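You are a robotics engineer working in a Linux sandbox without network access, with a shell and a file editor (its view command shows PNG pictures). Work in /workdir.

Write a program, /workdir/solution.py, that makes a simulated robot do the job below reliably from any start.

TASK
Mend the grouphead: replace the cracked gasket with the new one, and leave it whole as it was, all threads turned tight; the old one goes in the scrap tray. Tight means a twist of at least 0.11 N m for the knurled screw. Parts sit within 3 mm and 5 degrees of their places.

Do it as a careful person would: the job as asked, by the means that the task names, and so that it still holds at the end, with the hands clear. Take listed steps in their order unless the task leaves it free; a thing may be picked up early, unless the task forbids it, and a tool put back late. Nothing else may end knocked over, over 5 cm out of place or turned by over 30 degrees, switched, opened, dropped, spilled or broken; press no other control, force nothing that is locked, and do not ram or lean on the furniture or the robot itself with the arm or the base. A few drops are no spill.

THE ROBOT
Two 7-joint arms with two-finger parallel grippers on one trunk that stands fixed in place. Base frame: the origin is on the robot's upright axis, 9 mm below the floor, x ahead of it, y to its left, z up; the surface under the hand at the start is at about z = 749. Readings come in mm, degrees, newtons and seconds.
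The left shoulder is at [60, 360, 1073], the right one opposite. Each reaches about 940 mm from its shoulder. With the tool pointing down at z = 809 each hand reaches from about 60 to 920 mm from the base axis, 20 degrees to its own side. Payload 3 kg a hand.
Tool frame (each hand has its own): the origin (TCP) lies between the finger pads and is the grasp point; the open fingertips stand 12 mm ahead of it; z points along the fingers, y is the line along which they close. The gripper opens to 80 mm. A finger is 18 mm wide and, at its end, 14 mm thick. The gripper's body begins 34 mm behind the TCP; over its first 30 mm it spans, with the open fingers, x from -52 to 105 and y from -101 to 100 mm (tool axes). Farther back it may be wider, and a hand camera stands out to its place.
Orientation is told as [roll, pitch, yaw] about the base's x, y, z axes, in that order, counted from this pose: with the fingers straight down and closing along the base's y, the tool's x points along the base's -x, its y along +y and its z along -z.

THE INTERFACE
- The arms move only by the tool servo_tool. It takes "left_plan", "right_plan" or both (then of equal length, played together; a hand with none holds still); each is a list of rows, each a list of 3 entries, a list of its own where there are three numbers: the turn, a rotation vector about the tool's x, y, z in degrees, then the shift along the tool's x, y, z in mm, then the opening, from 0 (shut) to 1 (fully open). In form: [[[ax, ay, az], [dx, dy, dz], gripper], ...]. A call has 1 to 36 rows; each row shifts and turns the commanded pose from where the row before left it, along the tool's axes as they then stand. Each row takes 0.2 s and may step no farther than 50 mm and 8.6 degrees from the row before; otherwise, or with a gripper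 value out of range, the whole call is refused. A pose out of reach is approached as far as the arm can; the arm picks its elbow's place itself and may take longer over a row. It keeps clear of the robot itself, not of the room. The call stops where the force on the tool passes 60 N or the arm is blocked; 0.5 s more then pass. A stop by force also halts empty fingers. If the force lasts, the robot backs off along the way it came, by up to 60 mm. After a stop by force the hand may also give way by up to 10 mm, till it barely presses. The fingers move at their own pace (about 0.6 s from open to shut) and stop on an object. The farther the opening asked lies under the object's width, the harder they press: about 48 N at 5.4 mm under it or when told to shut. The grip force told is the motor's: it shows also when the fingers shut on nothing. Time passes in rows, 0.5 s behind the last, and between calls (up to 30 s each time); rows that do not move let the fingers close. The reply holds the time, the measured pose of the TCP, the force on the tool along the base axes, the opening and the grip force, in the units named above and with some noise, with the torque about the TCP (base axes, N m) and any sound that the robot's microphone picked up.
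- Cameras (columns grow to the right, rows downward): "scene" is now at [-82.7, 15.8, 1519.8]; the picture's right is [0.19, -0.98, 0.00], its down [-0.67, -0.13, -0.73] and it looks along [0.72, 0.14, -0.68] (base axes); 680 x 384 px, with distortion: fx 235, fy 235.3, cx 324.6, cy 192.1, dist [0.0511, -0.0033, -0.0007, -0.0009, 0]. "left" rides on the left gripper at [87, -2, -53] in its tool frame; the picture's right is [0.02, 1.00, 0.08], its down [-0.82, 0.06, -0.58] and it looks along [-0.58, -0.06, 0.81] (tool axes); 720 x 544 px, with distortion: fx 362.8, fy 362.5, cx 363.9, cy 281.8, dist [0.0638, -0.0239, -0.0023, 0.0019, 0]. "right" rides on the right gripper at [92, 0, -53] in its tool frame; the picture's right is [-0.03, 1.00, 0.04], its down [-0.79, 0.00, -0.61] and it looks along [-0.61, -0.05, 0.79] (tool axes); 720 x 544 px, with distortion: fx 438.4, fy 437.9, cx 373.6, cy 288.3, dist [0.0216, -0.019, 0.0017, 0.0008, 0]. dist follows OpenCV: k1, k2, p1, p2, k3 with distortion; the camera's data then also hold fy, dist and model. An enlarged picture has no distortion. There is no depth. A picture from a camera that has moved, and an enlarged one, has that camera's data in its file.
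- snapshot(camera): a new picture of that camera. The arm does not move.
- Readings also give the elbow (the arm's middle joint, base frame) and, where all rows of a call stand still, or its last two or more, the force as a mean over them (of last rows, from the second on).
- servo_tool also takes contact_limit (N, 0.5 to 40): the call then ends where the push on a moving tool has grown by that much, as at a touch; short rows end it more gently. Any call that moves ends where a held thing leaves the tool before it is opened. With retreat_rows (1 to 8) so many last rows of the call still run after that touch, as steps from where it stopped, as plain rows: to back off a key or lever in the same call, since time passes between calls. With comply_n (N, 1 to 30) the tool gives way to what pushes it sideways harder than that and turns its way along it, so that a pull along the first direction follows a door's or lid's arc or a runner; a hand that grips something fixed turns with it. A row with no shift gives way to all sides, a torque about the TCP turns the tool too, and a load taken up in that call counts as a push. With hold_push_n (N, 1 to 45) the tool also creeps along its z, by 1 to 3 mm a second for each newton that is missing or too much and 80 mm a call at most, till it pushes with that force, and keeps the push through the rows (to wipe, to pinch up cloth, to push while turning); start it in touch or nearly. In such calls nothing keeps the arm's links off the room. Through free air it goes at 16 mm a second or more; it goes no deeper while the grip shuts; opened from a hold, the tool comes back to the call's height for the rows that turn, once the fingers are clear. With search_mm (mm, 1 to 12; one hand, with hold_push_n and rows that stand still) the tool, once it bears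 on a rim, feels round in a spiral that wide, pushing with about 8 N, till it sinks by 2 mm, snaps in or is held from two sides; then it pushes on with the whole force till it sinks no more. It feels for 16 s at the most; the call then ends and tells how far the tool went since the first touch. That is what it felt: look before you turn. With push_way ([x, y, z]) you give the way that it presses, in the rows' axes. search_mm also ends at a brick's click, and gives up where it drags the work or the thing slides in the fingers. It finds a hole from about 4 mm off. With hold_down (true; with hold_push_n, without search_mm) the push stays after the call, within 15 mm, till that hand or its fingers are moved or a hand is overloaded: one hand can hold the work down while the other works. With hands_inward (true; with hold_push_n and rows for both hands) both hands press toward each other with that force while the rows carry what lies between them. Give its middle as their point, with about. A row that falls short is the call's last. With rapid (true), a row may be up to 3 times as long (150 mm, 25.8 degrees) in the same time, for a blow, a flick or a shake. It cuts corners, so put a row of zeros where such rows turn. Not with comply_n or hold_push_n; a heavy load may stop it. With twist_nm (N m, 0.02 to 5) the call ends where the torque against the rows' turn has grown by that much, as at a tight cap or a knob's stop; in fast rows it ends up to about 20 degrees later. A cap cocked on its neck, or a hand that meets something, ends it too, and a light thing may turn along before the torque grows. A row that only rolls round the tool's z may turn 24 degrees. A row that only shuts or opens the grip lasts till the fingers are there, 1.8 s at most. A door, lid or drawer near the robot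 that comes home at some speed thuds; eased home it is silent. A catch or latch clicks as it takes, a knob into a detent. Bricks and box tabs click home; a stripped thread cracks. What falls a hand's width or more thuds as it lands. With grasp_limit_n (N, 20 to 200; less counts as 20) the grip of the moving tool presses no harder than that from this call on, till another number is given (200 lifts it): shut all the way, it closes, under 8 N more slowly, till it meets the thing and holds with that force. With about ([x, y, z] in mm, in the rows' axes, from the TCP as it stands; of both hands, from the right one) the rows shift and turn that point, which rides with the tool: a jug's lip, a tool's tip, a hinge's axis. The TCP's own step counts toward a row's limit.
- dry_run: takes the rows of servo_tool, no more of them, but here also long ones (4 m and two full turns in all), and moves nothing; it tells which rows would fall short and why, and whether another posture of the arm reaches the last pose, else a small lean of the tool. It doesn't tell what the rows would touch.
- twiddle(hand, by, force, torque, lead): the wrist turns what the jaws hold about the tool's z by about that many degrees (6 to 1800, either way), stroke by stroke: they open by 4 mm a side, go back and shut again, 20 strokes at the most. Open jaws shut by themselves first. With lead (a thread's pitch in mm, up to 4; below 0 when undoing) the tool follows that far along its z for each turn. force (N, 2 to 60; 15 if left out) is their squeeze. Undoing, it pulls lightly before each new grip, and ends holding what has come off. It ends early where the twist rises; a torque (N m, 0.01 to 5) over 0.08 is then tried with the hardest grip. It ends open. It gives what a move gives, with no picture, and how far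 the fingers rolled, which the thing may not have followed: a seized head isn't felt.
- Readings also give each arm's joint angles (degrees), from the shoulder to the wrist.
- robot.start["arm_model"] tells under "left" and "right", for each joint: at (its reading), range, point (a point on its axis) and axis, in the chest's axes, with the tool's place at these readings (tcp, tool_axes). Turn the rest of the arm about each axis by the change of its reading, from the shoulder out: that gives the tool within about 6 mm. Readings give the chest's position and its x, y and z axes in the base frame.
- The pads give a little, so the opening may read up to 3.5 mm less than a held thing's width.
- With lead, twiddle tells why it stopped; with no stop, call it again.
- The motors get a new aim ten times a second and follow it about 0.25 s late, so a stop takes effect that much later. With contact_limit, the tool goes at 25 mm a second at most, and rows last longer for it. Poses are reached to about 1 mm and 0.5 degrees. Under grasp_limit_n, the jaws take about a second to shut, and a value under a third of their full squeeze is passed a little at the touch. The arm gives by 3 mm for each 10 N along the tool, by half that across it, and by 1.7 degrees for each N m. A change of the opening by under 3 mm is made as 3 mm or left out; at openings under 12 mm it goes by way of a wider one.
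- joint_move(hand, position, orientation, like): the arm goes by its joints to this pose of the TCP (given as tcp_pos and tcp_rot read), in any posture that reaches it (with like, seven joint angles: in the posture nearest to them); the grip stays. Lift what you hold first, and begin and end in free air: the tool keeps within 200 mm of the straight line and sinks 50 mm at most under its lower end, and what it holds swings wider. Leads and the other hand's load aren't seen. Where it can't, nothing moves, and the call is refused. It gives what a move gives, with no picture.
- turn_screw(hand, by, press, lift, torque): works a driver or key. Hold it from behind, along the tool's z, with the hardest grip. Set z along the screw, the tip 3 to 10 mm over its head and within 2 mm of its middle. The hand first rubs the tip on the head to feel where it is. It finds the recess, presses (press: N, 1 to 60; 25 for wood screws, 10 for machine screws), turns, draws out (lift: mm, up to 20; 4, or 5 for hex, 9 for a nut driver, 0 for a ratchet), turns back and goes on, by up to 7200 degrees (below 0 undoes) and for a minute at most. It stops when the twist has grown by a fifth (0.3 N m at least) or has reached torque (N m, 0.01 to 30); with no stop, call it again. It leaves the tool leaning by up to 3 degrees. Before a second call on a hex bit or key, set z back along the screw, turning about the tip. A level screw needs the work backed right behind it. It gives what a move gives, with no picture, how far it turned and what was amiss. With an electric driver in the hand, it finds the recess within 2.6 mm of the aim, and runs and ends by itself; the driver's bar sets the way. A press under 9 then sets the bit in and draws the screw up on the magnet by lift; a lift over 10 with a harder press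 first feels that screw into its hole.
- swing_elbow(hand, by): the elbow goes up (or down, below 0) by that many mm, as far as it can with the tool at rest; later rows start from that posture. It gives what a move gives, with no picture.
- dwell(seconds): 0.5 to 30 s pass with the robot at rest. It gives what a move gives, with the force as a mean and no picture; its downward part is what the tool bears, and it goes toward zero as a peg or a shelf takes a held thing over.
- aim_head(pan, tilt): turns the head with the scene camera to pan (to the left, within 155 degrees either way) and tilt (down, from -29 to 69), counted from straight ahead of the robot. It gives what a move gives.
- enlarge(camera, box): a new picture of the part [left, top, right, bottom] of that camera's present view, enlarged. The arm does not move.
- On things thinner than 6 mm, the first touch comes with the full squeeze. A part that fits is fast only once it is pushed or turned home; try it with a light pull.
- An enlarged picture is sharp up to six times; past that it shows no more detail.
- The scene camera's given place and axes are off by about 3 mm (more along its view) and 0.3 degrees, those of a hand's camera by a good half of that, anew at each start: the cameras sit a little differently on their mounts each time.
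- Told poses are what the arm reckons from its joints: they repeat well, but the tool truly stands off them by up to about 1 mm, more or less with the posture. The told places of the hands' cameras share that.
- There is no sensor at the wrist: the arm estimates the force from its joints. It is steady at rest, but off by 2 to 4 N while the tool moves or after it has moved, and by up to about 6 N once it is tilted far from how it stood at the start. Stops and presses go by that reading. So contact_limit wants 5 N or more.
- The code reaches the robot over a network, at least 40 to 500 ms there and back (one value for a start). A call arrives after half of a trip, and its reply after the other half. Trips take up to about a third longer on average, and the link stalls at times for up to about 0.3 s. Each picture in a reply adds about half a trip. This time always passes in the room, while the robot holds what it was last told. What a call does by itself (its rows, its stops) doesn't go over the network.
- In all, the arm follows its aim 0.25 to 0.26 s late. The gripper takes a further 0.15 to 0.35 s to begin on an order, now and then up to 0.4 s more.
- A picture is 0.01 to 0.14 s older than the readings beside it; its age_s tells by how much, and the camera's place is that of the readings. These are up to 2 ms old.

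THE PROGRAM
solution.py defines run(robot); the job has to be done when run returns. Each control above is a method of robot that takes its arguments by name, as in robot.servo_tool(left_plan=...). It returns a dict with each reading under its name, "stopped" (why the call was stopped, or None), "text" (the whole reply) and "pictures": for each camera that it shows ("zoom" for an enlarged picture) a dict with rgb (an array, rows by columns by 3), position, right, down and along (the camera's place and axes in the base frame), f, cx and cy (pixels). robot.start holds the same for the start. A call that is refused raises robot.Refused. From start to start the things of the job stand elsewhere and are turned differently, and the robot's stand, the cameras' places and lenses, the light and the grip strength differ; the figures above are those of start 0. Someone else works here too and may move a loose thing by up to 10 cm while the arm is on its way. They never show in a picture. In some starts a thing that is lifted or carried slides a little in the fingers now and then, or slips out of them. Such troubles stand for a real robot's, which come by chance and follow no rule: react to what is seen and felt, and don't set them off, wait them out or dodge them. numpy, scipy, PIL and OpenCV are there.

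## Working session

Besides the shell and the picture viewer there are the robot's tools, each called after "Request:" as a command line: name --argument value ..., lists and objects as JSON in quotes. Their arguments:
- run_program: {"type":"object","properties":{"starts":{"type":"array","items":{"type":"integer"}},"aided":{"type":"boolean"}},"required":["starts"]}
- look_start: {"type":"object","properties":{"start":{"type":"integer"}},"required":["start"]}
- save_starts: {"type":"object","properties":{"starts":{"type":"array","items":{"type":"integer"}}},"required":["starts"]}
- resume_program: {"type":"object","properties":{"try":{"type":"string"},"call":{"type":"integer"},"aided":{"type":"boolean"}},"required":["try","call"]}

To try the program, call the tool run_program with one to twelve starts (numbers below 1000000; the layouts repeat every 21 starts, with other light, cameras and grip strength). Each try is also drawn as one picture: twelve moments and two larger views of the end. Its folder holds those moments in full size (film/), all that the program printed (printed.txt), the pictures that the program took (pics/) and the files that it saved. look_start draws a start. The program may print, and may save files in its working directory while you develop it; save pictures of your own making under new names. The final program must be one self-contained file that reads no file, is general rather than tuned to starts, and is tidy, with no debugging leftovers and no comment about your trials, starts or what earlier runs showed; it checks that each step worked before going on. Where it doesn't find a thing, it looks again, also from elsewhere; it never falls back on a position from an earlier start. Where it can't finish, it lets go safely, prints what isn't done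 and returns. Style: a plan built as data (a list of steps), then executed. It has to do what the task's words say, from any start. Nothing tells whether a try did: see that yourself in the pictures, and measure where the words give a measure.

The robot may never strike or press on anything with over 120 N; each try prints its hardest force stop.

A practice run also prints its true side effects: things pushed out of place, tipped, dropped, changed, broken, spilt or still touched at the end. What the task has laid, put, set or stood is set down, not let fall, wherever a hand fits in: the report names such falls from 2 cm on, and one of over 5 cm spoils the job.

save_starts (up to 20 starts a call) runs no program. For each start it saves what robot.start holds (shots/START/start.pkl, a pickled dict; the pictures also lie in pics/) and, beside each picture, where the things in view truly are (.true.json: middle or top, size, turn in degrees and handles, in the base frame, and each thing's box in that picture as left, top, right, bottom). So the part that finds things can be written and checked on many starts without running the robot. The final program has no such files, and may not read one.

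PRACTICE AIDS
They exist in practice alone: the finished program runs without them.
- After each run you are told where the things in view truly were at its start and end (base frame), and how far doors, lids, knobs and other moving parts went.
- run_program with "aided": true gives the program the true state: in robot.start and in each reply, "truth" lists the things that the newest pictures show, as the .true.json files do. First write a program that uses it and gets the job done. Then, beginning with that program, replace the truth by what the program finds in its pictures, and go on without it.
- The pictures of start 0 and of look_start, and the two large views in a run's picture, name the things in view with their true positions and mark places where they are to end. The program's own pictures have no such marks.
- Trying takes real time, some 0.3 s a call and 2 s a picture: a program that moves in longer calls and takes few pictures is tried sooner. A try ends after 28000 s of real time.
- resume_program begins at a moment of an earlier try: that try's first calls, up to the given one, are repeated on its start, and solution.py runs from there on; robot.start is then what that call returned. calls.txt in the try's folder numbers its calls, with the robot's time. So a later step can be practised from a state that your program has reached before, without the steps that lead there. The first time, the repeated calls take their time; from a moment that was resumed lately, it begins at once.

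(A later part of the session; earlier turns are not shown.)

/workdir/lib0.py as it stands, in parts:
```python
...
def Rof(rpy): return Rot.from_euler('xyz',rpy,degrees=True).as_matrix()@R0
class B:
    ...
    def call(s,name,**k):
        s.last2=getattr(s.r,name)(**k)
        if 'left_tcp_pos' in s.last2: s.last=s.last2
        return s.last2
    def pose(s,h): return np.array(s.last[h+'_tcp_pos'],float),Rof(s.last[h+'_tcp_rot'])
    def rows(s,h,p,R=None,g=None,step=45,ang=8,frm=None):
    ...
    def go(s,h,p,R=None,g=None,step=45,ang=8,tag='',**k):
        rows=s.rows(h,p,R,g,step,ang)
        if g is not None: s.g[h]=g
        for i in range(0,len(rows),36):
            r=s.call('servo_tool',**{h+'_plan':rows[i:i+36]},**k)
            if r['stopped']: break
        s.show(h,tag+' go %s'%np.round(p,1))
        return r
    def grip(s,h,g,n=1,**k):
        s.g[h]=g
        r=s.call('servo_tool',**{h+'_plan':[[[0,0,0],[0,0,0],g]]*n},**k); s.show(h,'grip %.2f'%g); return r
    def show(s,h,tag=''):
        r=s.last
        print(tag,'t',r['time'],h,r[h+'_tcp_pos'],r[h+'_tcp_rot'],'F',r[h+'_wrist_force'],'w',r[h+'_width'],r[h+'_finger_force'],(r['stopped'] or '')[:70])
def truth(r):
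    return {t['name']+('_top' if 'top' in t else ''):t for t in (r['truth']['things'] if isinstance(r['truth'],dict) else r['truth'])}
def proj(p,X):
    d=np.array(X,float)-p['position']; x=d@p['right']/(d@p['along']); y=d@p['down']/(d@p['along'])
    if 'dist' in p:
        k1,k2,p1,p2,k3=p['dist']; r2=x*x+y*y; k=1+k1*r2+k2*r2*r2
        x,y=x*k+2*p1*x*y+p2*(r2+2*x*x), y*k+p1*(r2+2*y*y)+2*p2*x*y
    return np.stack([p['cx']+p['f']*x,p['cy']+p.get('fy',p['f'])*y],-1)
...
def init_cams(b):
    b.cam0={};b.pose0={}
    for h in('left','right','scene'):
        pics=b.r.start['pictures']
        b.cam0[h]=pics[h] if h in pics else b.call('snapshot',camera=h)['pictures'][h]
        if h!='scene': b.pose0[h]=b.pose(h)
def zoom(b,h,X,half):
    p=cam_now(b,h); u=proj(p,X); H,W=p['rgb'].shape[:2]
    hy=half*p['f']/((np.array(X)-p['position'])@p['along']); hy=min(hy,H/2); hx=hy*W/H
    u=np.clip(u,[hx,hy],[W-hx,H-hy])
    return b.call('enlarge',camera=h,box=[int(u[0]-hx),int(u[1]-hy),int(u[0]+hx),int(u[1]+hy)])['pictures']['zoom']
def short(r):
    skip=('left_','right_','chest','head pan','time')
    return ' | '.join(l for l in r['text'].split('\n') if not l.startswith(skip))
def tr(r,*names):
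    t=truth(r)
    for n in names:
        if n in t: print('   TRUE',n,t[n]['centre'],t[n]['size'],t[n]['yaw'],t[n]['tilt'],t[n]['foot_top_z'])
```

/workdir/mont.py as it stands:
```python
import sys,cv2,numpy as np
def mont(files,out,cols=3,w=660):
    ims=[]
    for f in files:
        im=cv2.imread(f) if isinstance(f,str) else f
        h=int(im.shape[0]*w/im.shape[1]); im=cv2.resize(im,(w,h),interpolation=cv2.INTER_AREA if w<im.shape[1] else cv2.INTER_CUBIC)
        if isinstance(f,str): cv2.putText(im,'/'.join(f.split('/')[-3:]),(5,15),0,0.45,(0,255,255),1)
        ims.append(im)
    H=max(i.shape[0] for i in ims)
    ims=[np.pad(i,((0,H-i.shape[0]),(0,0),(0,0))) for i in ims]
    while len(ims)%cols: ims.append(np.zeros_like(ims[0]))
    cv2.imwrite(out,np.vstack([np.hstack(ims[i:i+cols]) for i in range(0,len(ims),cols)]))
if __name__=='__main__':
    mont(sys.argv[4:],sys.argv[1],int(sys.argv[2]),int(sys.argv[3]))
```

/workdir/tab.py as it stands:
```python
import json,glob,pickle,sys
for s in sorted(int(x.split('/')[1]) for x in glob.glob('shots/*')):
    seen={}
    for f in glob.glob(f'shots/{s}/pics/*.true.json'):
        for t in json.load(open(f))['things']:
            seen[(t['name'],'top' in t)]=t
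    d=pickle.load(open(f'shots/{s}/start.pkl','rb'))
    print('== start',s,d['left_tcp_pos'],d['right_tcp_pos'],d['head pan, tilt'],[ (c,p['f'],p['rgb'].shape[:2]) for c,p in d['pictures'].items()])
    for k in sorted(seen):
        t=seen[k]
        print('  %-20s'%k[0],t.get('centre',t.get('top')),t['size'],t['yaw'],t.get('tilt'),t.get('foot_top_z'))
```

View /tmp/m.png

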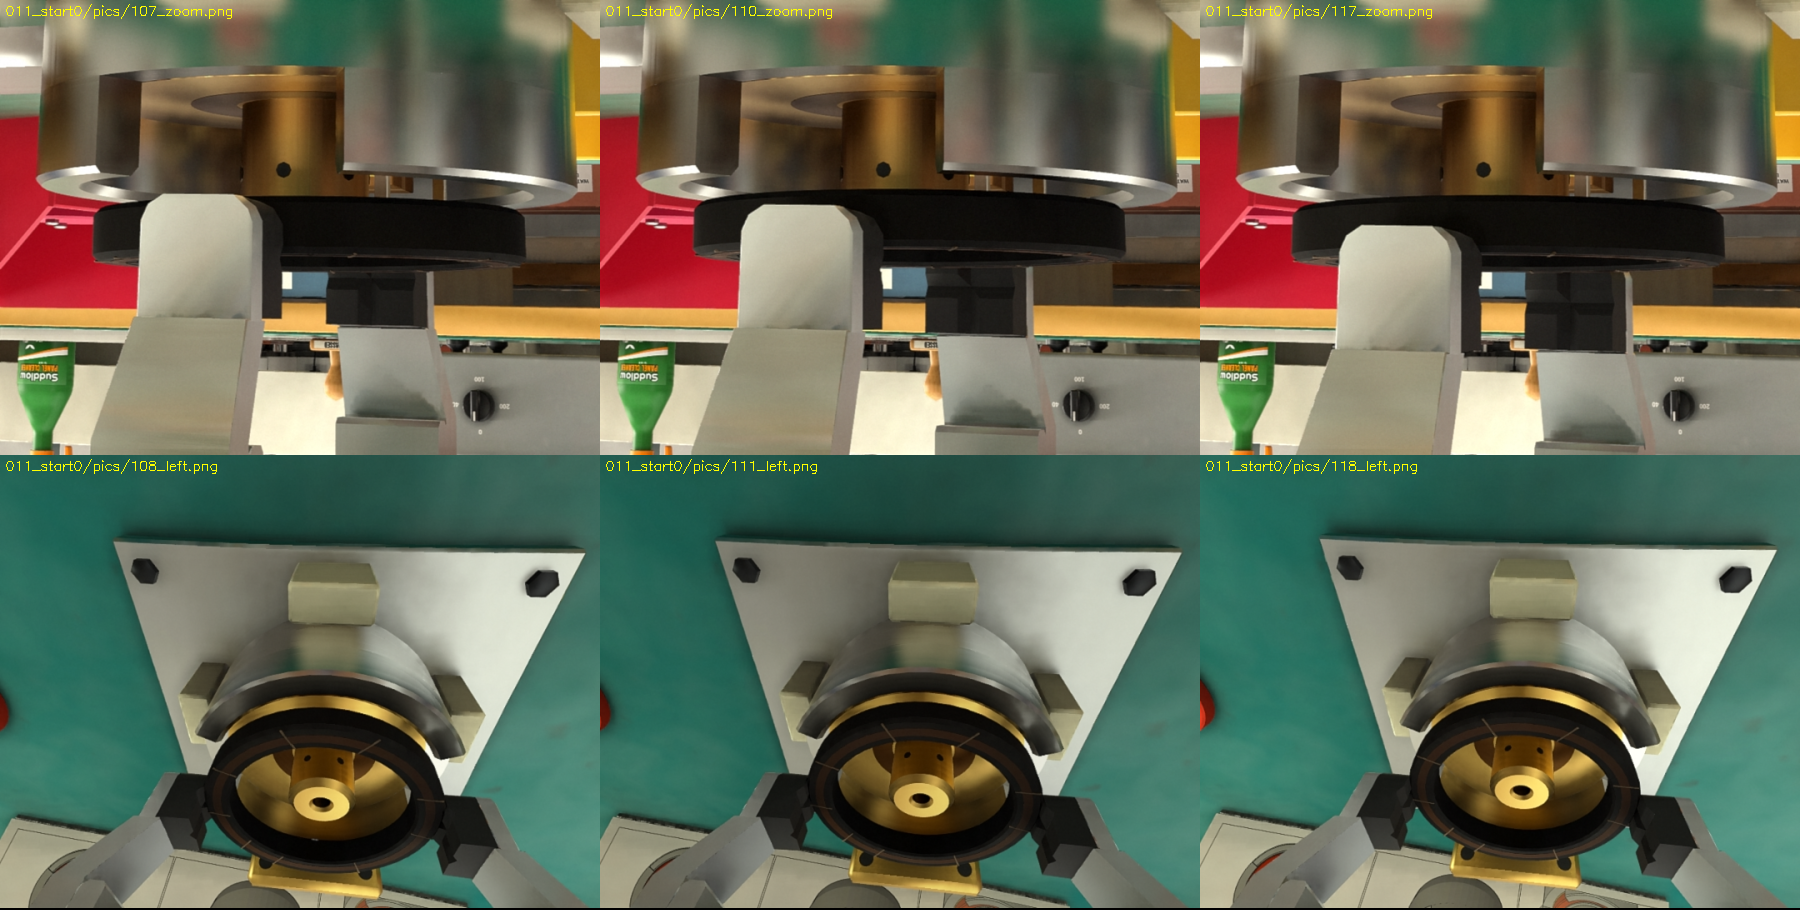

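```bash
cd /workdir; cat > vt.py <<'E'
import json,cv2,numpy as np
from lib0 import proj
def load(f):
    p=json.load(open(f.replace('.png','.json')))
    for k in('position','right','down','along','dist'):
        if k in p: p[k]=np.array(p[k],float)
    p['rgb']=cv2.imread(f)[:,:,::-1].copy(); return p
def rect(p,c,half,res):
    n=int(2*half/res); a=(np.arange(n)-n/2+.5)*res
    Y,X=np.meshgrid(c[1]-a,c[0]-a)
    u=proj(p,np.stack([X,Y,np.full_like(X,c[2])],-1)).astype(np.float32)
    return cv2.remap(p['rgb'],u[...,0],u[...,1],cv2.INTER_LINEAR)
def grid(im,res,step=10):
    im=im[:,:,::-1].copy(); n=im.shape[0]
    for r in range(step,int(n*res/2)+1,step):
        for a in range(0,360,10): cv2.circle(im,(int(round(n/2+r/res*np.cos(np.radians(a)))),int(round(n/2+r/res*np.sin(np.radians(a))))),1,(255,0,255),-1)
    return im
E
ls runs/008_start0/pics/*zoom.png | tail -3; python3 - <<'E'
from vt import *
import glob
f=sorted(glob.glob('runs/008_start0/pics/*zoom.png'))[-3]
p=load(f)
q=load('runs/005_start0/pics/010_zoom.png')
cv2.imwrite('/tmp/m.png',np.vstack([np.hstack([grid(rect(p,[780.4,74.8,z],52,0.16),0.16) for z in (798,807,821)]),np.hstack([grid(rect(q,[780.4,74.8,z],52,0.16),0.16) for z in (814,823,833)])]))
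E
```

```text
runs/008_start0/pics/065_zoom.png
runs/008_start0/pics/070_zoom.png
runs/008_start0/pics/086_zoom.png
```

View /tmp/m.png

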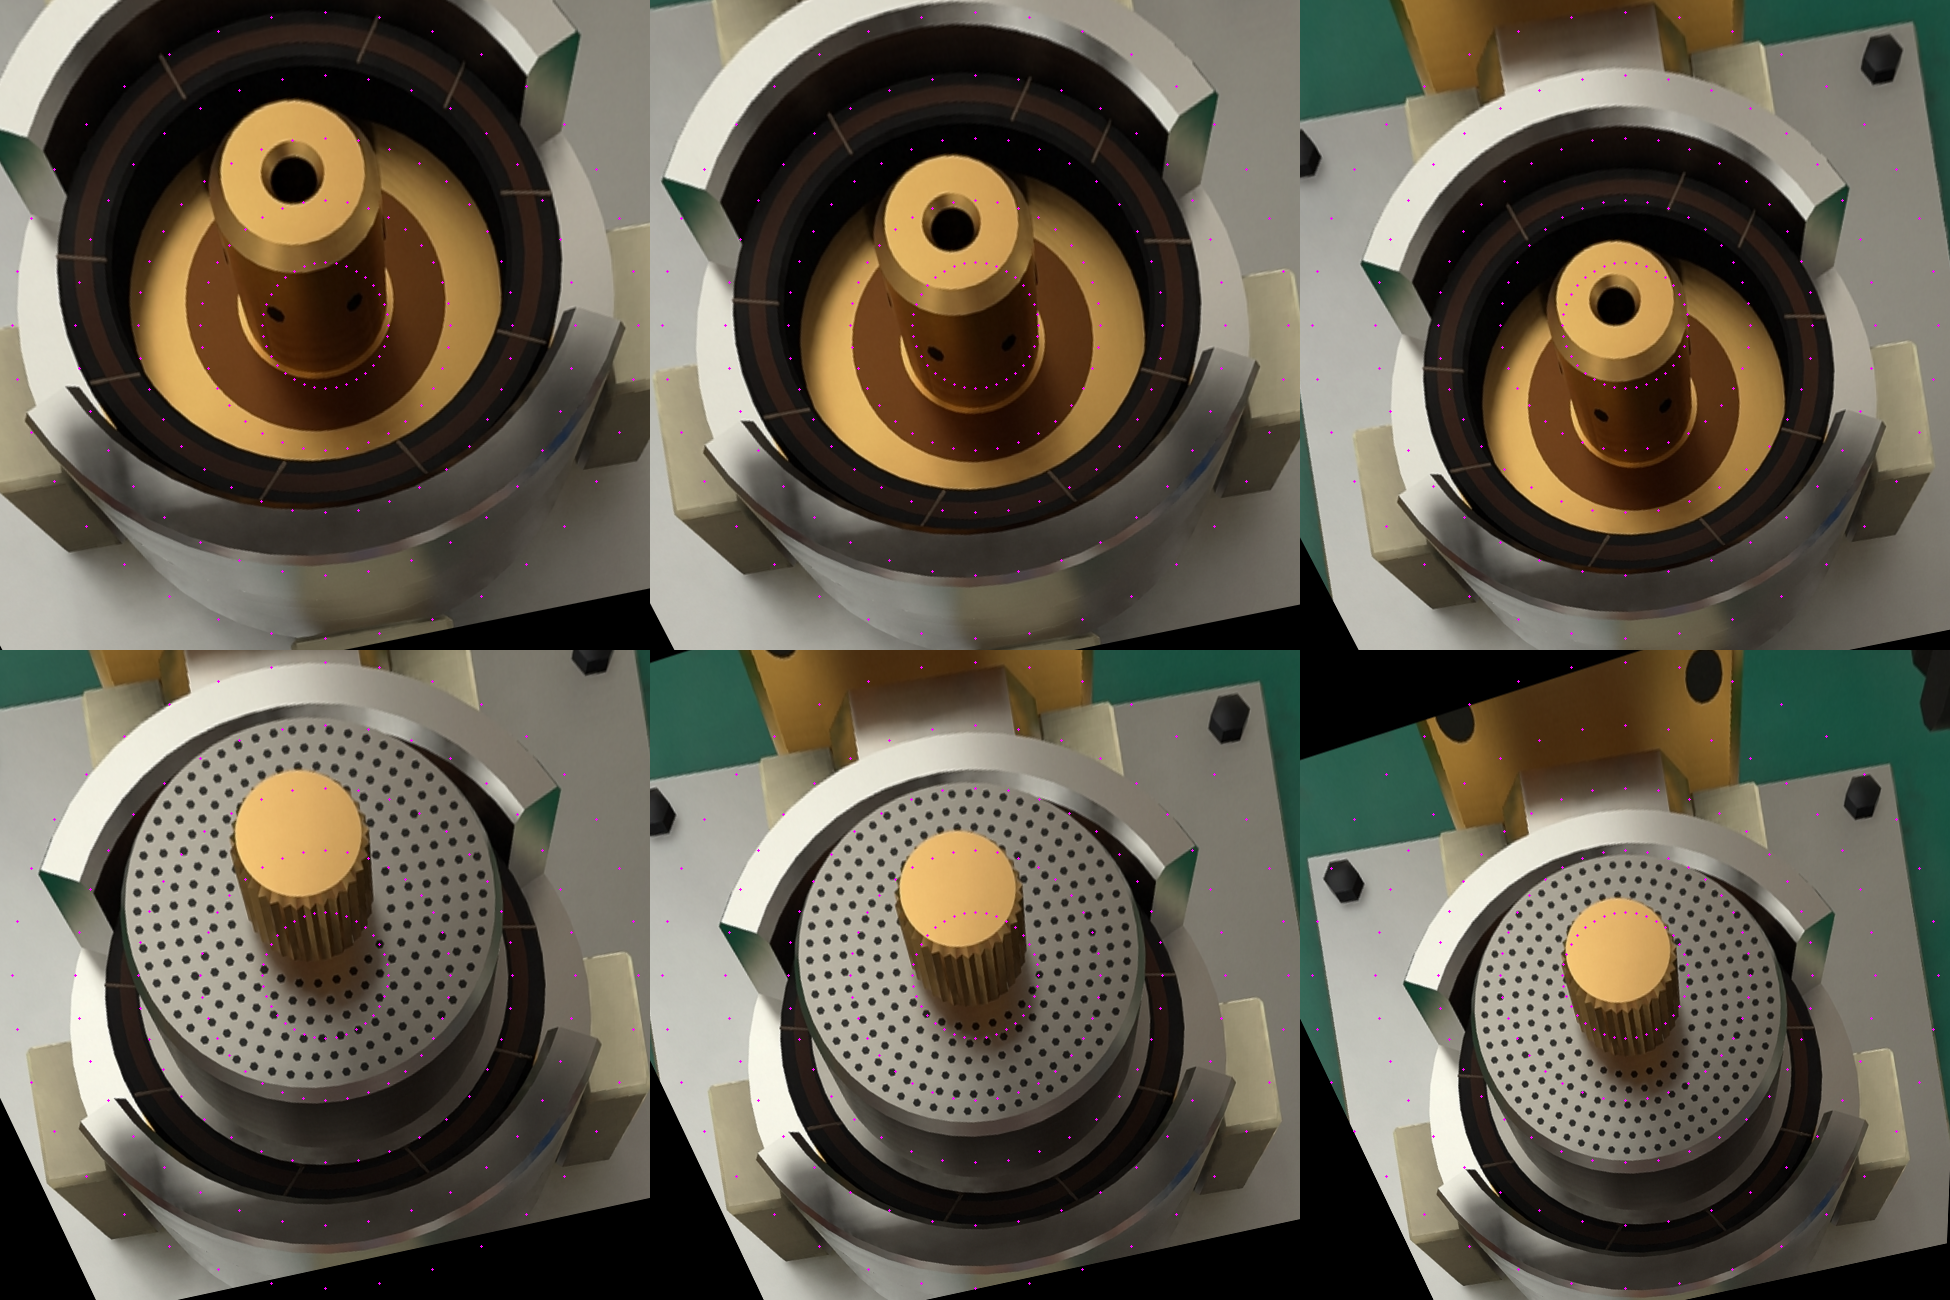

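```bash
cd /workdir; cat lib0.py > solution.py; cat >> solution.py <<'E'
def run(robot):
    b=B(robot); init_cams(b)
    h='right'; N=('new gasket',)
    R=Rof([0,0,15]); c=np.array(truth(robot.start)['new gasket']['centre'])
    b.show=lambda h,tag='':print(tag,b.last[h+'_tcp_pos'],'F',b.last[h+'_wrist_force'],'w',b.last[h+'_width'],b.last[h+'_finger_force'],(b.last['stopped'] or '')[28:60])
    def t(r): x=truth(r)['new gasket']; print('     ',x['centre'],x['size'],x['tilt'])
    b.go(h,c+[0,0,50],R)
    r=b.call('dry_run',right_plan=b.rows(h,[860,-147,763],R,1)); print(r['text'],r.keys())
    r=b.call('dry_run',right_plan=b.rows(h,[834,-147,763],R,1,step=1000)); print(r['text'])
    r=b.go(h,c+[0,0,5],R,step=3,contact_limit=6); t(r)
    p,_=b.pose(h)
    r=b.go(h,p+[0,0,1],R)
    for w in (76,73,70,66,60):
        r=b.grip(h,w/80,3); t(r)
    b.call('snapshot',camera=h)
    for w in (60,72,68,0):
        r=b.grip(h,1,2)
        c=np.array(truth(r)['new gasket']['centre']); p[:2]=c[:2]
        b.go(h,p+[0,0,15],R); b.go(h,p+[0,0,1],R,step=3,contact_limit=6)
        r=b.grip(h,w/80,3); t(r)
        r=b.go(h,p+[0,0,15],R,step=5); t(r)
        b.call('snapshot',camera=h)
        r=b.call('dwell',seconds=3); t(r)
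E
```

```text
(no output)
```

Request:
run_program --starts '[3]' --aided true

```text
start 3: the program ran to its end; ended at 58 s after 39 calls; force stops 0; side effects: bg gasket is still touched; picture: runs/012_start3/film.png
truly, at the start (base frame, mm): new gasket middle [733.0, -171.0, 753.0], turned 93.0 degrees; group screen middle [769.0, 89.0, 816.0], turned -78.0 degrees; knurled screw middle [769.0, 89.0, 825.0], turned -78.0 degrees; cracked gasket middle [769.0, 89.0, 803.0], turned -78.0 degrees; scrap tray top [719.0, 311.0, 753.0], turned -77.0 degrees; screw holder middle [671.0, -96.0, 757.0], turned -63.0 degrees; scrap tray middle [719.0, 311.0, 762.0], turned -77.0 degrees; returned grouphead middle [795.0, 95.0, 790.0], turned -78.0 degrees
truly, at the end (base frame, mm): new gasket middle [732.0, -171.0, 766.0], turned 90.0 degrees; group screen middle [769.0, 89.0, 816.0], turned -78.0 degrees; knurled screw middle [769.0, 89.0, 825.0], turned -78.0 degrees; cracked gasket middle [769.0, 89.0, 803.0], turned -78.0 degrees; scrap tray top [719.0, 311.0, 753.0], turned -77.0 degrees; screw holder middle [671.0, -96.0, 757.0], turned -63.0 degrees; returned grouphead middle [795.0, 95.0, 790.0], turned -78.0 degrees; scrap tray middle [719.0, 311.0, 762.0], turned -77.0 degrees; leaflet middle [1089.0, 31.0, 871.0], turned -93.0 degrees; parts box middle [1137.0, -323.0, 792.0], turned -96.0 degrees
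0.0, 0.1, -0.1] w 73.1 0.6 
      [733.0, -171.0, 753.0] [76.0, 74.0, 9.0] 0
grip 0.88 [733.1, -171.0, 762.8] F [0.0, 0.0, -0.2] w 69.3 1.0 
      [733.0, -171.0, 753.0] [76.0, 74.0, 9.0] 0
grip 0.82 [733.1, -171.0, 762.8] F [0.0, -0.1, -0.2] w 65.5 1.1 
      [733.0, -171.0, 753.0] [76.0, 74.0, 9.0] 0
grip 0.75 [733.1, -171.0, 762.9] F [0.0, 0.0, -0.2] w 58.8 1.9 
      [733.0, -171.0, 753.0] [76.0, 74.0, 9.0] 0
grip 1.00 [733.1, -171.1, 762.8] F [0.0, -0.1, -0.1] w 79.8 0.0 
 go [ 733.  -171.   776.6] [733.1, -171.0, 776.0] F [-0.6, 0.5, -0.7] w 79.8 0.1 
 go [ 733.  -171.   762.6] [733.1, -170.4, 762.9] F [0.2, 1.3, -0.8] w 79.8 0.0 
grip 0.75 [733.2, -170.3, 762.9] F [0.1, 0.7, -0.5] w 59.8 0.5 
      [733.0, -170.0, 753.0] [76.0, 74.0, 9.0] 0
 go [ 733.  -171.   776.6] [732.8, -171.1, 776.5] F [0.5, -0.1, -1.2] w 60.2 2.6 
      [733.0, -172.0, 765.0] [76.0, 74.0, 9.0] 0
      [733.0, -171.0, 753.0] [76.0, 74.0, 9.0] 0
grip 1.00 [732.9, -171.1, 776.5] F [0.4, 0.1, -1.1] w 79.8 0.1 
 go [ 733.  -171.   776.6] [733.0, -171.1, 776.5] F [0.4, -0.2, -0.2] w 79.8 0.0 
 go [ 733.  -171.   762.6] [733.1, -170.8, 762.9] F [1.2, -0.6, -1.0] w 79.8 0.2 
grip 0.90 [733.1, -170.9, 762.9] F [1.1, -0.9, -0.8] w 71.8 0.1 
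      [733.0, -171.0, 753.0] [76.0, 74.0, 9.0] 0
 go [ 733.  -171.   776.6] [733.0, -170.9, 776.0] F [1.1, -0.2, -0.3] w 71.8 0.0 
      [732.0, -170.0, 754.0] [76.0, 74.0, 9.0] 0
      [732.0, -170.0, 753.0] [76.0, 74.0, 9.0] 0
grip 1.00 [732.8, -170.9, 776.8] F [1.3, 0.7, -0.5] w 79.8 0.0 
 go [ 732.  -170.   776.6] [731.8, -169.6, 776.0] F [1.1, 0.1, -1.2] w 79.8 0.1 
 go [ 732.  -170.   762.6] [732.2, -170.4, 763.2] F [-0.6, 0.0, 0.1] w 79.8 0.1 
grip 0.85 [732.3, -170.4, 763.3] F [-0.4, 0.1, 0.3] w 67.9 1.8 
      [732.0, -171.0, 753.0] [76.0, 74.0, 9.0] 0
 go [ 732.  -170.   776.6] [731.7, -170.7, 775.7] F [0.5, -0.2, -0.9] w 67.9 1.3 
      [732.0, -171.0, 763.0] [76.0, 74.0, 9.0] 0
      [732.0, -170.0, 753.0] [76.0, 74.0, 9.0] 0
grip 1.00 [731.8, -170.6, 775.7] F [0.5, -0.1, -0.8] w 79.8 0.1 
 go [ 732.  -170.   776.6] [731.8, -169.5, 776.8] F [0.6, 0.4, -1.0] w 79.8 0.0 
 go [ 732.  -170.   762.6] [731.5, -169.8, 763.6] F [0.7, 0.4, 0.0] w 79.8 0.1 
grip 0.00 [731.6, -169.6, 764.1] F [0.0, 1.3, 1.7] w 35.7 47.5 
      [731.0, -170.0, 755.0] [76.0, 74.0, 9.0] 3
 go [ 732.  -170.   776.6] [732.5, -170.7, 775.7] F [-0.5, -0.3, -1.1] w 35.7 47.5 
      [732.0, -171.0, 767.0] [76.0, 74.0, 9.0] 4
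      [732.0, -171.0, 766.0] [76.0, 74.0, 9.0] 4
```

```bash
cd /workdir; head -c 1500 runs/012_start3/printed.txt; F=($(ls runs/012_start3/pics/*.png | tail -n 5)); python3 mont.py /tmp/m.png 3 500 ${F[1]} ${F[3]} ${F[4]}
```

```text
 go [ 733. -171.  803.] [732.9, -170.6, 803.9] F [0.4, 0.2, 0.2] w 80.1 0.1 
right hand would fall short: row 4 (row 4: the arm is stretched; short by 29.0 mm and 0.0 degrees; no clear posture reaches the last pose from here) dict_keys(['stopped', 'text', 'right hand would fall short', 'truth', 'pictures'])
right hand would fall short: row 1 (row 1: the arm is stretched; short by 3.0 mm and 0.0 degrees; no clear posture reaches the last pose from here; it does with the tool turned by [26.0, -15.0, 0.0] degrees about the base axes)
 go [ 733. -171.  758.] [733.1, -171.2, 761.6] F [-0.8, 0.1, 0.5] w 80.1 0.0 d): the force on the tool change
      [733.0, -171.0, 753.0] [76.0, 74.0, 9.0] 0
 go [ 733.1 -171.2  762.6] [733.2, -171.3, 762.8] F [0.6, 0.2, 0.1] w 80.1 0.0 
grip 0.95 [733.1, -171.0, 762.7] F [0.1, -0.1, -0.2] w 75.9 0.1 
      [733.0, -171.0, 753.0] [76.0, 74.0, 9.0] 0
grip 0.91 [733.1, -171.0, 762.7] F [0.0, 0.1, -0.1] w 73.1 0.6 
      [733.0, -171.0, 753.0] [76.0, 74.0, 9.0] 0
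grip 0.88 [733.1, -171.0, 762.8] F [0.0, 0.0, -0.2] w 69.3 1.0 
      [733.0, -171.0, 753.0] [76.0, 74.0, 9.0] 0
grip 0.82 [733.1, -171.0, 762.8] F [0.0, -0.1, -0.2] w 65.5 1.1 
      [733.0, -171.0, 753.0] [76.0, 74.0, 9.0] 0
grip 0.75 [733.1, -171.0, 762.9] F [0.0, 0.0, -0.2] w 58.8 1.9 
      [733.0, -171.0, 753.0] [76.0, 74.0, 9.0] 0
grip 1.00 [733.1, -171.1, 762.8] F [0.0, -0.1, -0.1] w 79.8 0.0 
 go [ 733.  -171.   776.6] [733.1, -171.0, 776.0] F [-0.6, 0.5, -0.7] w 79.8 0.1 
 go [ 733.
```

View /tmp/m.png

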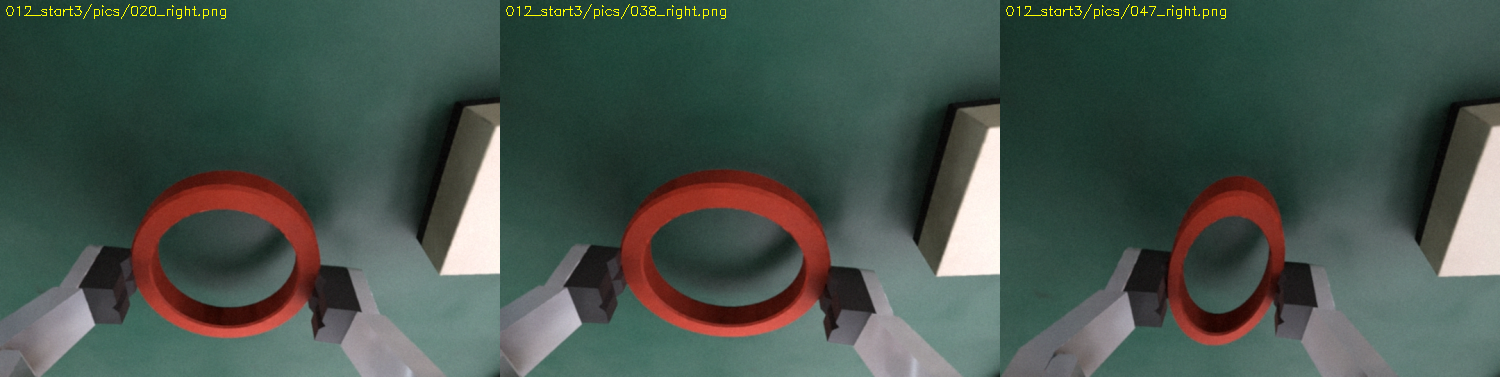

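```bash
cd /workdir
cat lib0.py > solution.py; cat >> solution.py <<'E'
def run(robot):
    b=B(robot); init_cams(b)
    b.show=lambda h,tag='':print(tag,b.last[h+'_tcp_pos'],'F',b.last[h+'_wrist_force'],'w',b.last[h+'_width'],b.last[h+'_finger_force'],(b.last['stopped'] or '')[28:60])
    T=truth(robot.start); c=np.array(T['group screen']['centre']); top=T['group screen']['foot_top_z'][1]; tab=T['new gasket']['foot_top_z'][0]
    h='left'; R=Rof([0,0,T['group screen']['yaw']+90])
    P=lambda z:np.array([c[0],c[1],z])
    b.go('right',[c[0]-40,c[1]-205,top+35],Rof([0,-35,80]))
    b.go(h,P(top+100)-[30,0,0],R,g=0.4)
    b.go(h,P(top+30),R)
    b.go(h,P(top+5),R,step=2,contact_limit=6)
    p,_=b.pose(h); b.go(h,p+[0,0,1])
    for i in range(6):
        r=b.call('twiddle',hand=h,by=-1800,force=20,lead=-0.8); print(short(r)); b.show(h); tr(r,'knurled screw')
        if r[h+'_width']<20: break
    b.g[h]=0
    p,_=b.pose(h); r=b.go(h,p+[0,0,-10],step=1,contact_limit=5); tr(r,'knurled screw')
    b.grip(h,0.9,2)
    b.go(h,p+[0,0,10]); b.go(h,P(top+40),R)
    b.go(h,P(top+1),R,step=10); b.grip(h,0,grasp_limit_n=25)
    b.go(h,P(top+30),R,step=4)
    b.go(h,[640,250,top+30],R,step=25)
    b.go(h,[640,250,tab+25],R,step=25)
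    b.go(h,[640,250,tab+5],R,step=2,contact_limit=6); b.grip(h,1)
    b.go(h,[640,250,top+50],R)
    r=b.go(h,P(top+50),R); tr(r,'knurled screw','group screen','cracked gasket')
    zoom(b,h,P(top-10),50)
E
```

```text
(no output)
```

Request:
run_program --starts '[1]' --aided true

```text
start 1: the program ran to its end; ended at 244 s after 23 calls; force stops 0; side effects: none; picture: runs/013_start1/film.png
truly, at the start (base frame, mm): new gasket middle [782.0, -208.0, 741.0], turned 16.0 degrees; group screen middle [810.0, 169.0, 797.0], turned -83.0 degrees; knurled screw middle [810.0, 169.0, 804.0], turned -83.0 degrees; cracked gasket middle [810.0, 169.0, 786.0], turned -83.0 degrees; scrap tray top [744.0, 414.0, 741.0], turned -94.0 degrees; screw holder middle [735.0, -51.0, 744.0], turned -68.0 degrees; returned grouphead middle [834.0, 172.0, 773.0], turned -83.0 degrees; scrap tray middle [744.0, 414.0, 751.0], turned -94.0 degrees
truly, at the end (base frame, mm): new gasket middle [782.0, -208.0, 741.0], turned 16.0 degrees; group screen middle [640.0, 250.0, 744.0], turned -84.0 degrees; knurled screw middle [641.0, 250.0, 751.0], turned 173.0 degrees; cracked gasket middle [810.0, 169.0, 786.0], turned -83.0 degrees; scrap tray top [744.0, 414.0, 741.0], turned -94.0 degrees; returned grouphead middle [834.0, 172.0, 773.0], turned -83.0 degrees; screw holder middle [735.0, -51.0, 744.0], turned -68.0 degrees; leaflet middle [1050.0, 280.0, 870.0], turned -77.0 degrees; scrap tray middle [744.0, 414.0, 751.0], turned -94.0 degrees
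.4, -4.1, -2.7] w 79.9 0.0 
 go [780. 169. 904.] [779.9, 169.9, 904.6] F [-0.3, -0.7, 0.8] w 32.6 0.0 
 go [810. 169. 834.] [810.7, 168.5, 833.9] F [0.6, -1.6, 0.4] w 32.6 0.1 
 go [810. 169. 809.] [809.9, 167.7, 816.3] F [-0.1, -0.3, 0.3] w 32.6 0.2 ): the force on the tool changed
 go [809.9 167.7 817.3] [809.8, 167.7, 817.3] F [0.6, -0.2, -0.1] w 32.6 0.0 
fingers rolled: -810.0 | strokes: 6
 [809.5, 168.0, 819.0] F [0.0, 0.4, 0.4] w 25.8 0.0 
   TRUE knurled screw [809.0, 169.0, 807.0] [17.0, 17.0, 18.0] -7.0 0 [798.0, 815.0]
fingers rolled: -720.0 | strokes: 5
 [809.3, 168.1, 820.4] F [-0.2, -0.5, 1.1] w 25.8 0.1 
   TRUE knurled screw [809.0, 169.0, 808.0] [17.0, 17.0, 18.0] -7.0 0 [800.0, 817.0]
fingers rolled: -720.0 | strokes: 5
 [809.7, 168.2, 821.9] F [-0.3, -1.1, 0.6] w 25.8 0.1 
   TRUE knurled screw [810.0, 169.0, 810.0] [17.0, 17.0, 18.0] -7.0 0 [801.0, 819.0]
fingers rolled: -180.0 | strokes: 2 | stopped: it has come off its thread and is still held
 [809.2, 168.9, 826.9] F [0.3, 0.0, -1.7] w 15.6 16.4 nd is still held
   TRUE knurled screw [810.0, 169.0, 816.0] [17.0, 17.0, 18.0] 173.0 0 [807.0, 824.0]
 go [809.2 168.9 816.9] [809.2, 168.8, 822.2] F [-0.3, -0.2, -0.1] w 15.3 53.9 : the force on the tool changed 
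   TRUE knurled screw [809.0, 169.0, 811.0] [17.0, 17.0, 18.0] 173.0 0 [802.0, 820.0]
grip 0.90 [809.2, 168.8, 822.2] F [-0.3, -0.3, -0.1] w 71.7 0.0 
 go [809.2 168.9 836.9] [808.9, 169.5, 836.8] F [-0.3, 0.8, -1.9] w 71.7 0.0 
 go [810. 169. 844.] [811.0, 169.0, 844.5] F [-0.4, -0.7, 0.7] w 71.7 0.1 
 go [810. 169. 805.] [809.5, 168.8, 804.2] F [-0.7, -1.2, -0.9] w 71.7 0.0 
grip 0.00 [809.5, 168.9, 804.3] F [-0.6, -1.1, -0.9] w 51.3 20.9 
 go [810. 169. 834.] [810.2, 168.8, 834.8] F [1.1, -0.7, -0.8] w 51.3 20.6 
 go [640. 250. 834.] [639.9, 250.6, 833.0] F [0.1, 0.6, -1.6] w 51.3 21.2 
 go [640. 250. 762.] [640.5, 249.5, 762.6] F [0.0, -0.6, 0.4] w 51.3 20.9 
 go [640. 250. 742.] [640.4, 249.9, 751.1] F [-0.1, 0.1, 1.3] w 51.3 20.7 : the force on the tool changed 
grip 1.00 [640.5, 249.9, 751.1] F [-0.1, -0.2, 0.6] w 79.6 0.0 
 go [640. 250. 854.] [639.5, 250.9, 853.5] F [-0.2, -0.2, -0.8] w 79.6 0.0 
 go [810. 169. 854.] [809.6, 168.2, 856.1] F [0.2, -0.4, -0.1] w 79.6 0.0 
   TRUE knurled screw [641.0, 250.0, 751.0] [17.0, 17.0, 18.0] 173.0 0 [742.0, 760.0]
   TRUE group screen [640.0, 250.0, 744.0] [57.0, 57.0, 14.0] -84.0 0 [737.0, 751.0]
   TRUE cracked gasket [810.0, 169.0, 786.0] [68.0, 67.0, 8.0] -83.0 0 [782.0, 790.0]
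```

```bash
cd /workdir; cat lib0.py > solution.py; cat >> solution.py <<'E'
def run(robot):
    b=B(robot); init_cams(b)
    b.show=lambda h,tag='':None
    h='left'; yaw=7; R=Rof([0,0,yaw]); c=np.array([809.7,168.8,0]); u=-R[:,1]
    def S(tag):
        p,_=b.pose(h); r=b.last; g=truth(r)['cracked gasket']
        print(tag,'r %.1f z %.1f'%((p-c)@u,p[2]),'F',r[h+'_wrist_force'],'w',r[h+'_width'],r[h+'_finger_force'],'STOP' if r['stopped'] else '',g['centre'],g['tilt'])
    P=lambda r,z:c+u*r+[0,0,z]
    b.go(h,P(33,830),R); b.grip(h,12/80); S('open12')
    b.go(h,P(35,805),R,step=5); S('beside')
    b.go(h,P(25,805),R,step=.5,contact_limit=5); S('post')
    zoom(b,h,P(25,795),25)
    b.go(h,P(33,806),R)
    b.grip(h,0); b.grip(h,9.5/80); S('open9.5')
    for r in (32,31,30,29):
        b.go(h,P(r,806),R,step=5); S('above')
        b.go(h,P(r,790),R,step=1,contact_limit=6); S('down')
        b.go(h,P(r,806),R,step=5)
    b.go(h,P(30,806),R,step=5)
    b.go(h,P(30,796),R,step=1,contact_limit=6); S('down')
    zoom(b,h,P(25,795),25)
    b.grip(h,0,grasp_limit_n=30); S('grip')
    zoom(b,h,P(25,795),25)
    for z in (800,810,820,840):
        b.go(h,P(30.3,z),R,step=3,contact_limit=10); S('up')
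    zoom(b,'right',P(0,820),40)
    b.call('dwell',seconds=5); S('dwell')
    for z in (820,806,790):
        b.go(h,P(30.3,z),R,step=2,contact_limit=6); S('down')
    b.grip(h,12/80); S('open')
    zoom(b,h,P(25,795),25)
    for z in (800,810,820):
        b.go(h,P(31.3,z),R,step=3,contact_limit=10); S('up')
    zoom(b,h,P(25,795),25)
E
```

```text
(no output)
```

Request:
resume_program --try "013_start1" --call 22 --aided true

```text
start 1: the program ran to its end; ended at 309 s after 43 calls; force stops 0; side effects: none; picture: runs/014_start1/film.png
truly, at the start (base frame, mm): new gasket middle [782.0, -208.0, 741.0], turned 16.0 degrees; group screen middle [810.0, 169.0, 797.0], turned -83.0 degrees; knurled screw middle [810.0, 169.0, 804.0], turned -83.0 degrees; cracked gasket middle [810.0, 169.0, 786.0], turned -83.0 degrees; scrap tray top [744.0, 414.0, 741.0], turned -94.0 degrees; screw holder middle [735.0, -51.0, 744.0], turned -68.0 degrees; returned grouphead middle [834.0, 172.0, 773.0], turned -83.0 degrees; scrap tray middle [744.0, 414.0, 751.0], turned -94.0 degrees
truly, at the end (base frame, mm): new gasket middle [782.0, -208.0, 741.0], turned 16.0 degrees; group screen middle [640.0, 250.0, 744.0], turned -84.0 degrees; knurled screw middle [641.0, 250.0, 751.0], turned 173.0 degrees; cracked gasket middle [810.0, 169.0, 786.0], turned -83.0 degrees; returned grouphead middle [834.0, 172.0, 773.0], turned -84.0 degrees; screw holder middle [735.0, -51.0, 744.0], turned -68.0 degrees; leaflet middle [1050.0, 280.0, 870.0], turned -77.0 degrees; scrap tray middle [744.0, 414.0, 751.0], turned -94.0 degrees
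open12 r 33.0 z 829.2 F [-0.6, 0.7, -0.5] w 12.2 0.1  [810.0, 169.0, 786.0] 0
beside r 34.9 z 804.7 F [0.3, -0.7, 0.0] w 12.2 0.1  [810.0, 169.0, 786.0] 0
post r 30.6 z 804.9 F [0.5, -1.4, -0.6] w 11.9 0.0 STOP [810.0, 169.0, 786.0] 0
open9.5 r 32.9 z 806.1 F [0.4, -0.3, -0.4] w 8.8 0.1  [810.0, 169.0, 786.0] 0
above r 32.0 z 806.1 F [-0.2, 0.2, -1.0] w 8.8 0.0  [810.0, 169.0, 786.0] 0
down r 32.0 z 801.7 F [0.5, -0.2, 0.5] w 8.8 0.3 STOP [810.0, 169.0, 786.0] 0
above r 31.1 z 806.1 F [0.1, 0.2, -0.3] w 8.8 0.1  [810.0, 169.0, 786.0] 0
down r 31.1 z 801.9 F [-0.7, 0.0, 0.7] w 8.8 0.1 STOP [810.0, 169.0, 786.0] 0
above r 29.8 z 805.8 F [0.4, 0.4, -1.5] w 8.8 0.1  [810.0, 169.0, 786.0] 0
down r 30.5 z 801.6 F [-0.3, 0.0, 1.1] w 8.8 0.1 STOP [810.0, 169.0, 786.0] 0
above r 29.3 z 806.5 F [0.0, 0.0, -0.5] w 8.8 0.1  [810.0, 169.0, 786.0] 0
down r 30.3 z 801.5 F [0.3, -0.1, -0.4] w 8.8 0.0 STOP [810.0, 169.0, 786.0] 0
down r 29.2 z 801.8 F [-1.0, -0.9, 1.3] w 8.8 0.0 STOP [810.0, 170.0, 786.0] 0
grip r 29.4 z 801.8 F [-0.7, -0.8, 0.4] w 0.0 41.6  [810.0, 170.0, 786.0] 0
up r 30.2 z 801.7 F [-0.4, -0.3, 2.6] w 0.0 41.4  [810.0, 169.0, 785.0] 0
up r 30.4 z 808.0 F [0.0, 0.6, -1.4] w 0.0 41.8  [810.0, 169.0, 786.0] 0
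up r 30.7 z 819.9 F [-0.4, -0.4, -0.5] w 0.0 40.8  [810.0, 169.0, 786.0] 0
up r 29.6 z 840.0 F [-0.4, 0.8, -0.2] w 0.0 41.3  [810.0, 169.0, 786.0] 0
dwell r 29.6 z 839.8 F [-0.3, 1.0, 0.0] w 0.0 41.7  [810.0, 169.0, 786.0] 0
down r 30.6 z 820.6 F [-0.1, -0.4, 0.1] w 0.0 41.5  [810.0, 169.0, 786.0] 0
down r 30.6 z 806.3 F [0.0, -0.8, 0.7] w 0.0 41.5  [810.0, 169.0, 786.0] 0
down r 30.9 z 801.6 F [0.8, -0.2, -0.1] w 0.0 41.4 STOP [810.0, 169.0, 785.0] 0
open r 30.6 z 802.0 F [1.0, -2.2, 0.1] w 11.9 0.1  [810.0, 169.0, 786.0] 0
up r 30.7 z 799.6 F [1.1, -1.2, 0.3] w 11.9 0.0  [810.0, 169.0, 786.0] 0
up r 31.5 z 809.4 F [-0.1, -0.1, -1.3] w 11.9 0.2  [810.0, 169.0, 786.0] 0
up r 31.3 z 820.8 F [0.9, 0.1, 0.1] w 11.9 0.1  [810.0, 169.0, 786.0] 0
```

```bash
cd /workdir; cat lib0.py > solution.py; cat >> solution.py <<'E'
def run(robot):
    b=B(robot); init_cams(b)
    b.show=lambda h,tag='':None
    h='left'; yaw=7; R=Rof([0,0,yaw]); c=np.array([809.7,168.8,0]); u=-R[:,1]; v=-R[:,0]
    def S(tag):
        p,_=b.pose(h); r=b.last; g=truth(r)['cracked gasket']
        print(tag,'r %.1f t %.1f z %.1f'%((p-c)@u,(p-c)@v,p[2]),'F',r[h+'_wrist_force'],'w',r[h+'_width'],r[h+'_finger_force'],'STOP' if r['stopped'] else '',*['%d'%x for x in g['centre']],g['tilt'])
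    P=lambda r,z,t=0:c+u*r+v*t+[0,0,z]
    b.go(h,P(36,830),R); b.grip(h,16/80); S('open')
    b.go(h,P(36,805),R,step=5); S('beside')
    b.go(h,P(25,805),R,step=.7,contact_limit=5); S('post')
    r=(b.pose(h)[0]-c)@u
    b.go(h,P(r-.7,790),R,step=1,contact_limit=8); S('down')
    z=b.pose(h)[0][2]+1
    b.go(h,P(r,z),R)
    b.grip(h,12/80); S('12')
    b.go(h,P(r-2,z),R); S('in')
    b.grip(h,0,grasp_limit_n=30); S('grip')
    zoom(b,h,P(15,795),35)
    for z in (z+1,810,840):
        b.go(h,P(29.7,z),R,step=3,contact_limit=12); S('up')
    zoom(b,'right',P(0,820),40)
    b.call('snapshot',camera=h)
    b.call('dwell',seconds=5); S('dwell')
    for r,t in ((27,0),(28.3,0),(31.5,0),(33,0),(30,2),(30,3.5),(30,-3.5),(30,0)):
        b.go(h,P(30,820),R,step=5)
        b.go(h,P(r,818,t),R,step=5)
        b.go(h,P(r,790,t),R,step=2,contact_limit=8); S('ins %s %s'%(r,t))
    b.grip(h,12/80); S('open')
    zoom(b,h,P(15,795),35)
    for z in (800,810,820):
        b.go(h,P(30.8,z),R,step=3,contact_limit=10); S('up')
E
```

```text
(no output)
```

Request:
resume_program --try "013_start1" --call 22 --aided true

```text
start 1: the program ran to its end; ended at 322 s after 48 calls; force stops 0; side effects: none; picture: runs/015_start1/film.png
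truly, at the start (base frame, mm): new gasket middle [782.0, -208.0, 741.0], turned 16.0 degrees; group screen middle [810.0, 169.0, 797.0], turned -83.0 degrees; knurled screw middle [810.0, 169.0, 804.0], turned -83.0 degrees; cracked gasket middle [810.0, 169.0, 786.0], turned -83.0 degrees; scrap tray top [744.0, 414.0, 741.0], turned -94.0 degrees; screw holder middle [735.0, -51.0, 744.0], turned -68.0 degrees; returned grouphead middle [834.0, 172.0, 773.0], turned -83.0 degrees; scrap tray middle [744.0, 414.0, 751.0], turned -94.0 degrees
truly, at the end (base frame, mm): new gasket middle [782.0, -208.0, 741.0], turned 16.0 degrees; group screen middle [640.0, 250.0, 744.0], turned -84.0 degrees; knurled screw middle [641.0, 250.0, 751.0], turned 173.0 degrees; cracked gasket middle [809.0, 169.0, 786.0], turned -84.0 degrees; returned grouphead middle [834.0, 172.0, 773.0], turned -84.0 degrees; screw holder middle [735.0, -51.0, 744.0], turned -68.0 degrees; leaflet middle [1050.0, 280.0, 870.0], turned -77.0 degrees; scrap tray middle [744.0, 414.0, 751.0], turned -94.0 degrees
open r 36.0 t 0.3 z 828.9 F [-0.9, 0.1, -0.2] w 16.0 0.1  810 169 786 0
beside r 36.2 t 0.1 z 805.5 F [0.1, -0.1, -0.5] w 16.0 0.1  810 169 786 0
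post r 33.0 t -0.6 z 804.9 F [0.6, -1.9, 0.2] w 16.0 0.0 STOP 810 169 786 0
down r 34.0 t -0.0 z 796.6 F [0.8, -0.8, 0.7] w 16.0 0.1 STOP 810 169 786 0
12 r 31.6 t -0.1 z 797.3 F [-0.4, 0.7, 0.1] w 11.9 0.0  810 167 786 0
in r 31.0 t 0.3 z 798.0 F [-0.4, -0.3, -1.4] w 11.9 0.1  810 167 786 0
grip r 30.5 t -0.7 z 797.7 F [-0.5, 0.1, -0.7] w 7.5 36.6  809 168 786 0
up r 30.9 t 0.1 z 798.6 F [0.0, -0.5, 0.4] w 7.5 37.0  810 168 787 0
up r 28.6 t 0.9 z 810.5 F [0.1, 0.6, -0.9] w 7.5 36.5  810 170 798 0
up r 31.1 t -0.7 z 841.2 F [-0.4, 0.2, -0.8] w 7.5 36.3  809 168 829 1
dwell r 30.7 t -0.4 z 840.7 F [-0.2, -0.3, -1.8] w 7.5 36.7  809 168 829 1
ins 27 0 r 27.2 t 0.7 z 814.8 F [-0.1, -0.4, -0.7] w 7.5 36.6 STOP 810 172 803 0
ins 28.3 0 r 29.1 t -0.2 z 797.9 F [-0.7, -0.8, -0.5] w 7.5 36.7 STOP 809 170 786 0
ins 31.5 0 r 31.4 t 0.2 z 797.8 F [-0.8, -0.3, 0.2] w 7.5 37.2 STOP 810 168 786 0
ins 33 0 r 32.7 t -0.1 z 811.2 F [-1.1, -0.1, 1.0] w 7.5 36.8 STOP 810 166 799 0
ins 30 2 r 30.5 t 1.8 z 810.7 F [-0.2, -1.6, -0.1] w 7.5 36.2 STOP 811 168 799 1
ins 30 3.5 r 30.7 t 3.1 z 810.9 F [-0.3, -0.1, 0.4] w 7.5 36.3 STOP 813 169 800 2
ins 30 -3.5 r 29.6 t -3.5 z 811.0 F [-0.8, -0.5, -0.6] w 7.5 36.5 STOP 806 169 800 4
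ins 30 0 r 30.4 t -0.2 z 798.0 F [0.1, 1.1, 0.4] w 7.5 36.4 STOP 809 169 787 3
open r 30.6 t -0.3 z 798.2 F [-0.5, -0.3, -0.3] w 11.6 0.1  809 169 786 0
up r 30.7 t 0.4 z 799.4 F [0.7, -1.1, 0.1] w 11.6 0.1  809 169 786 0
up r 30.4 t 0.3 z 810.0 F [0.4, 0.6, -0.9] w 11.6 0.0  809 169 786 0
up r 30.6 t -0.0 z 819.9 F [0.0, 0.6, -0.8] w 11.6 0.1  809 169 786 0
```

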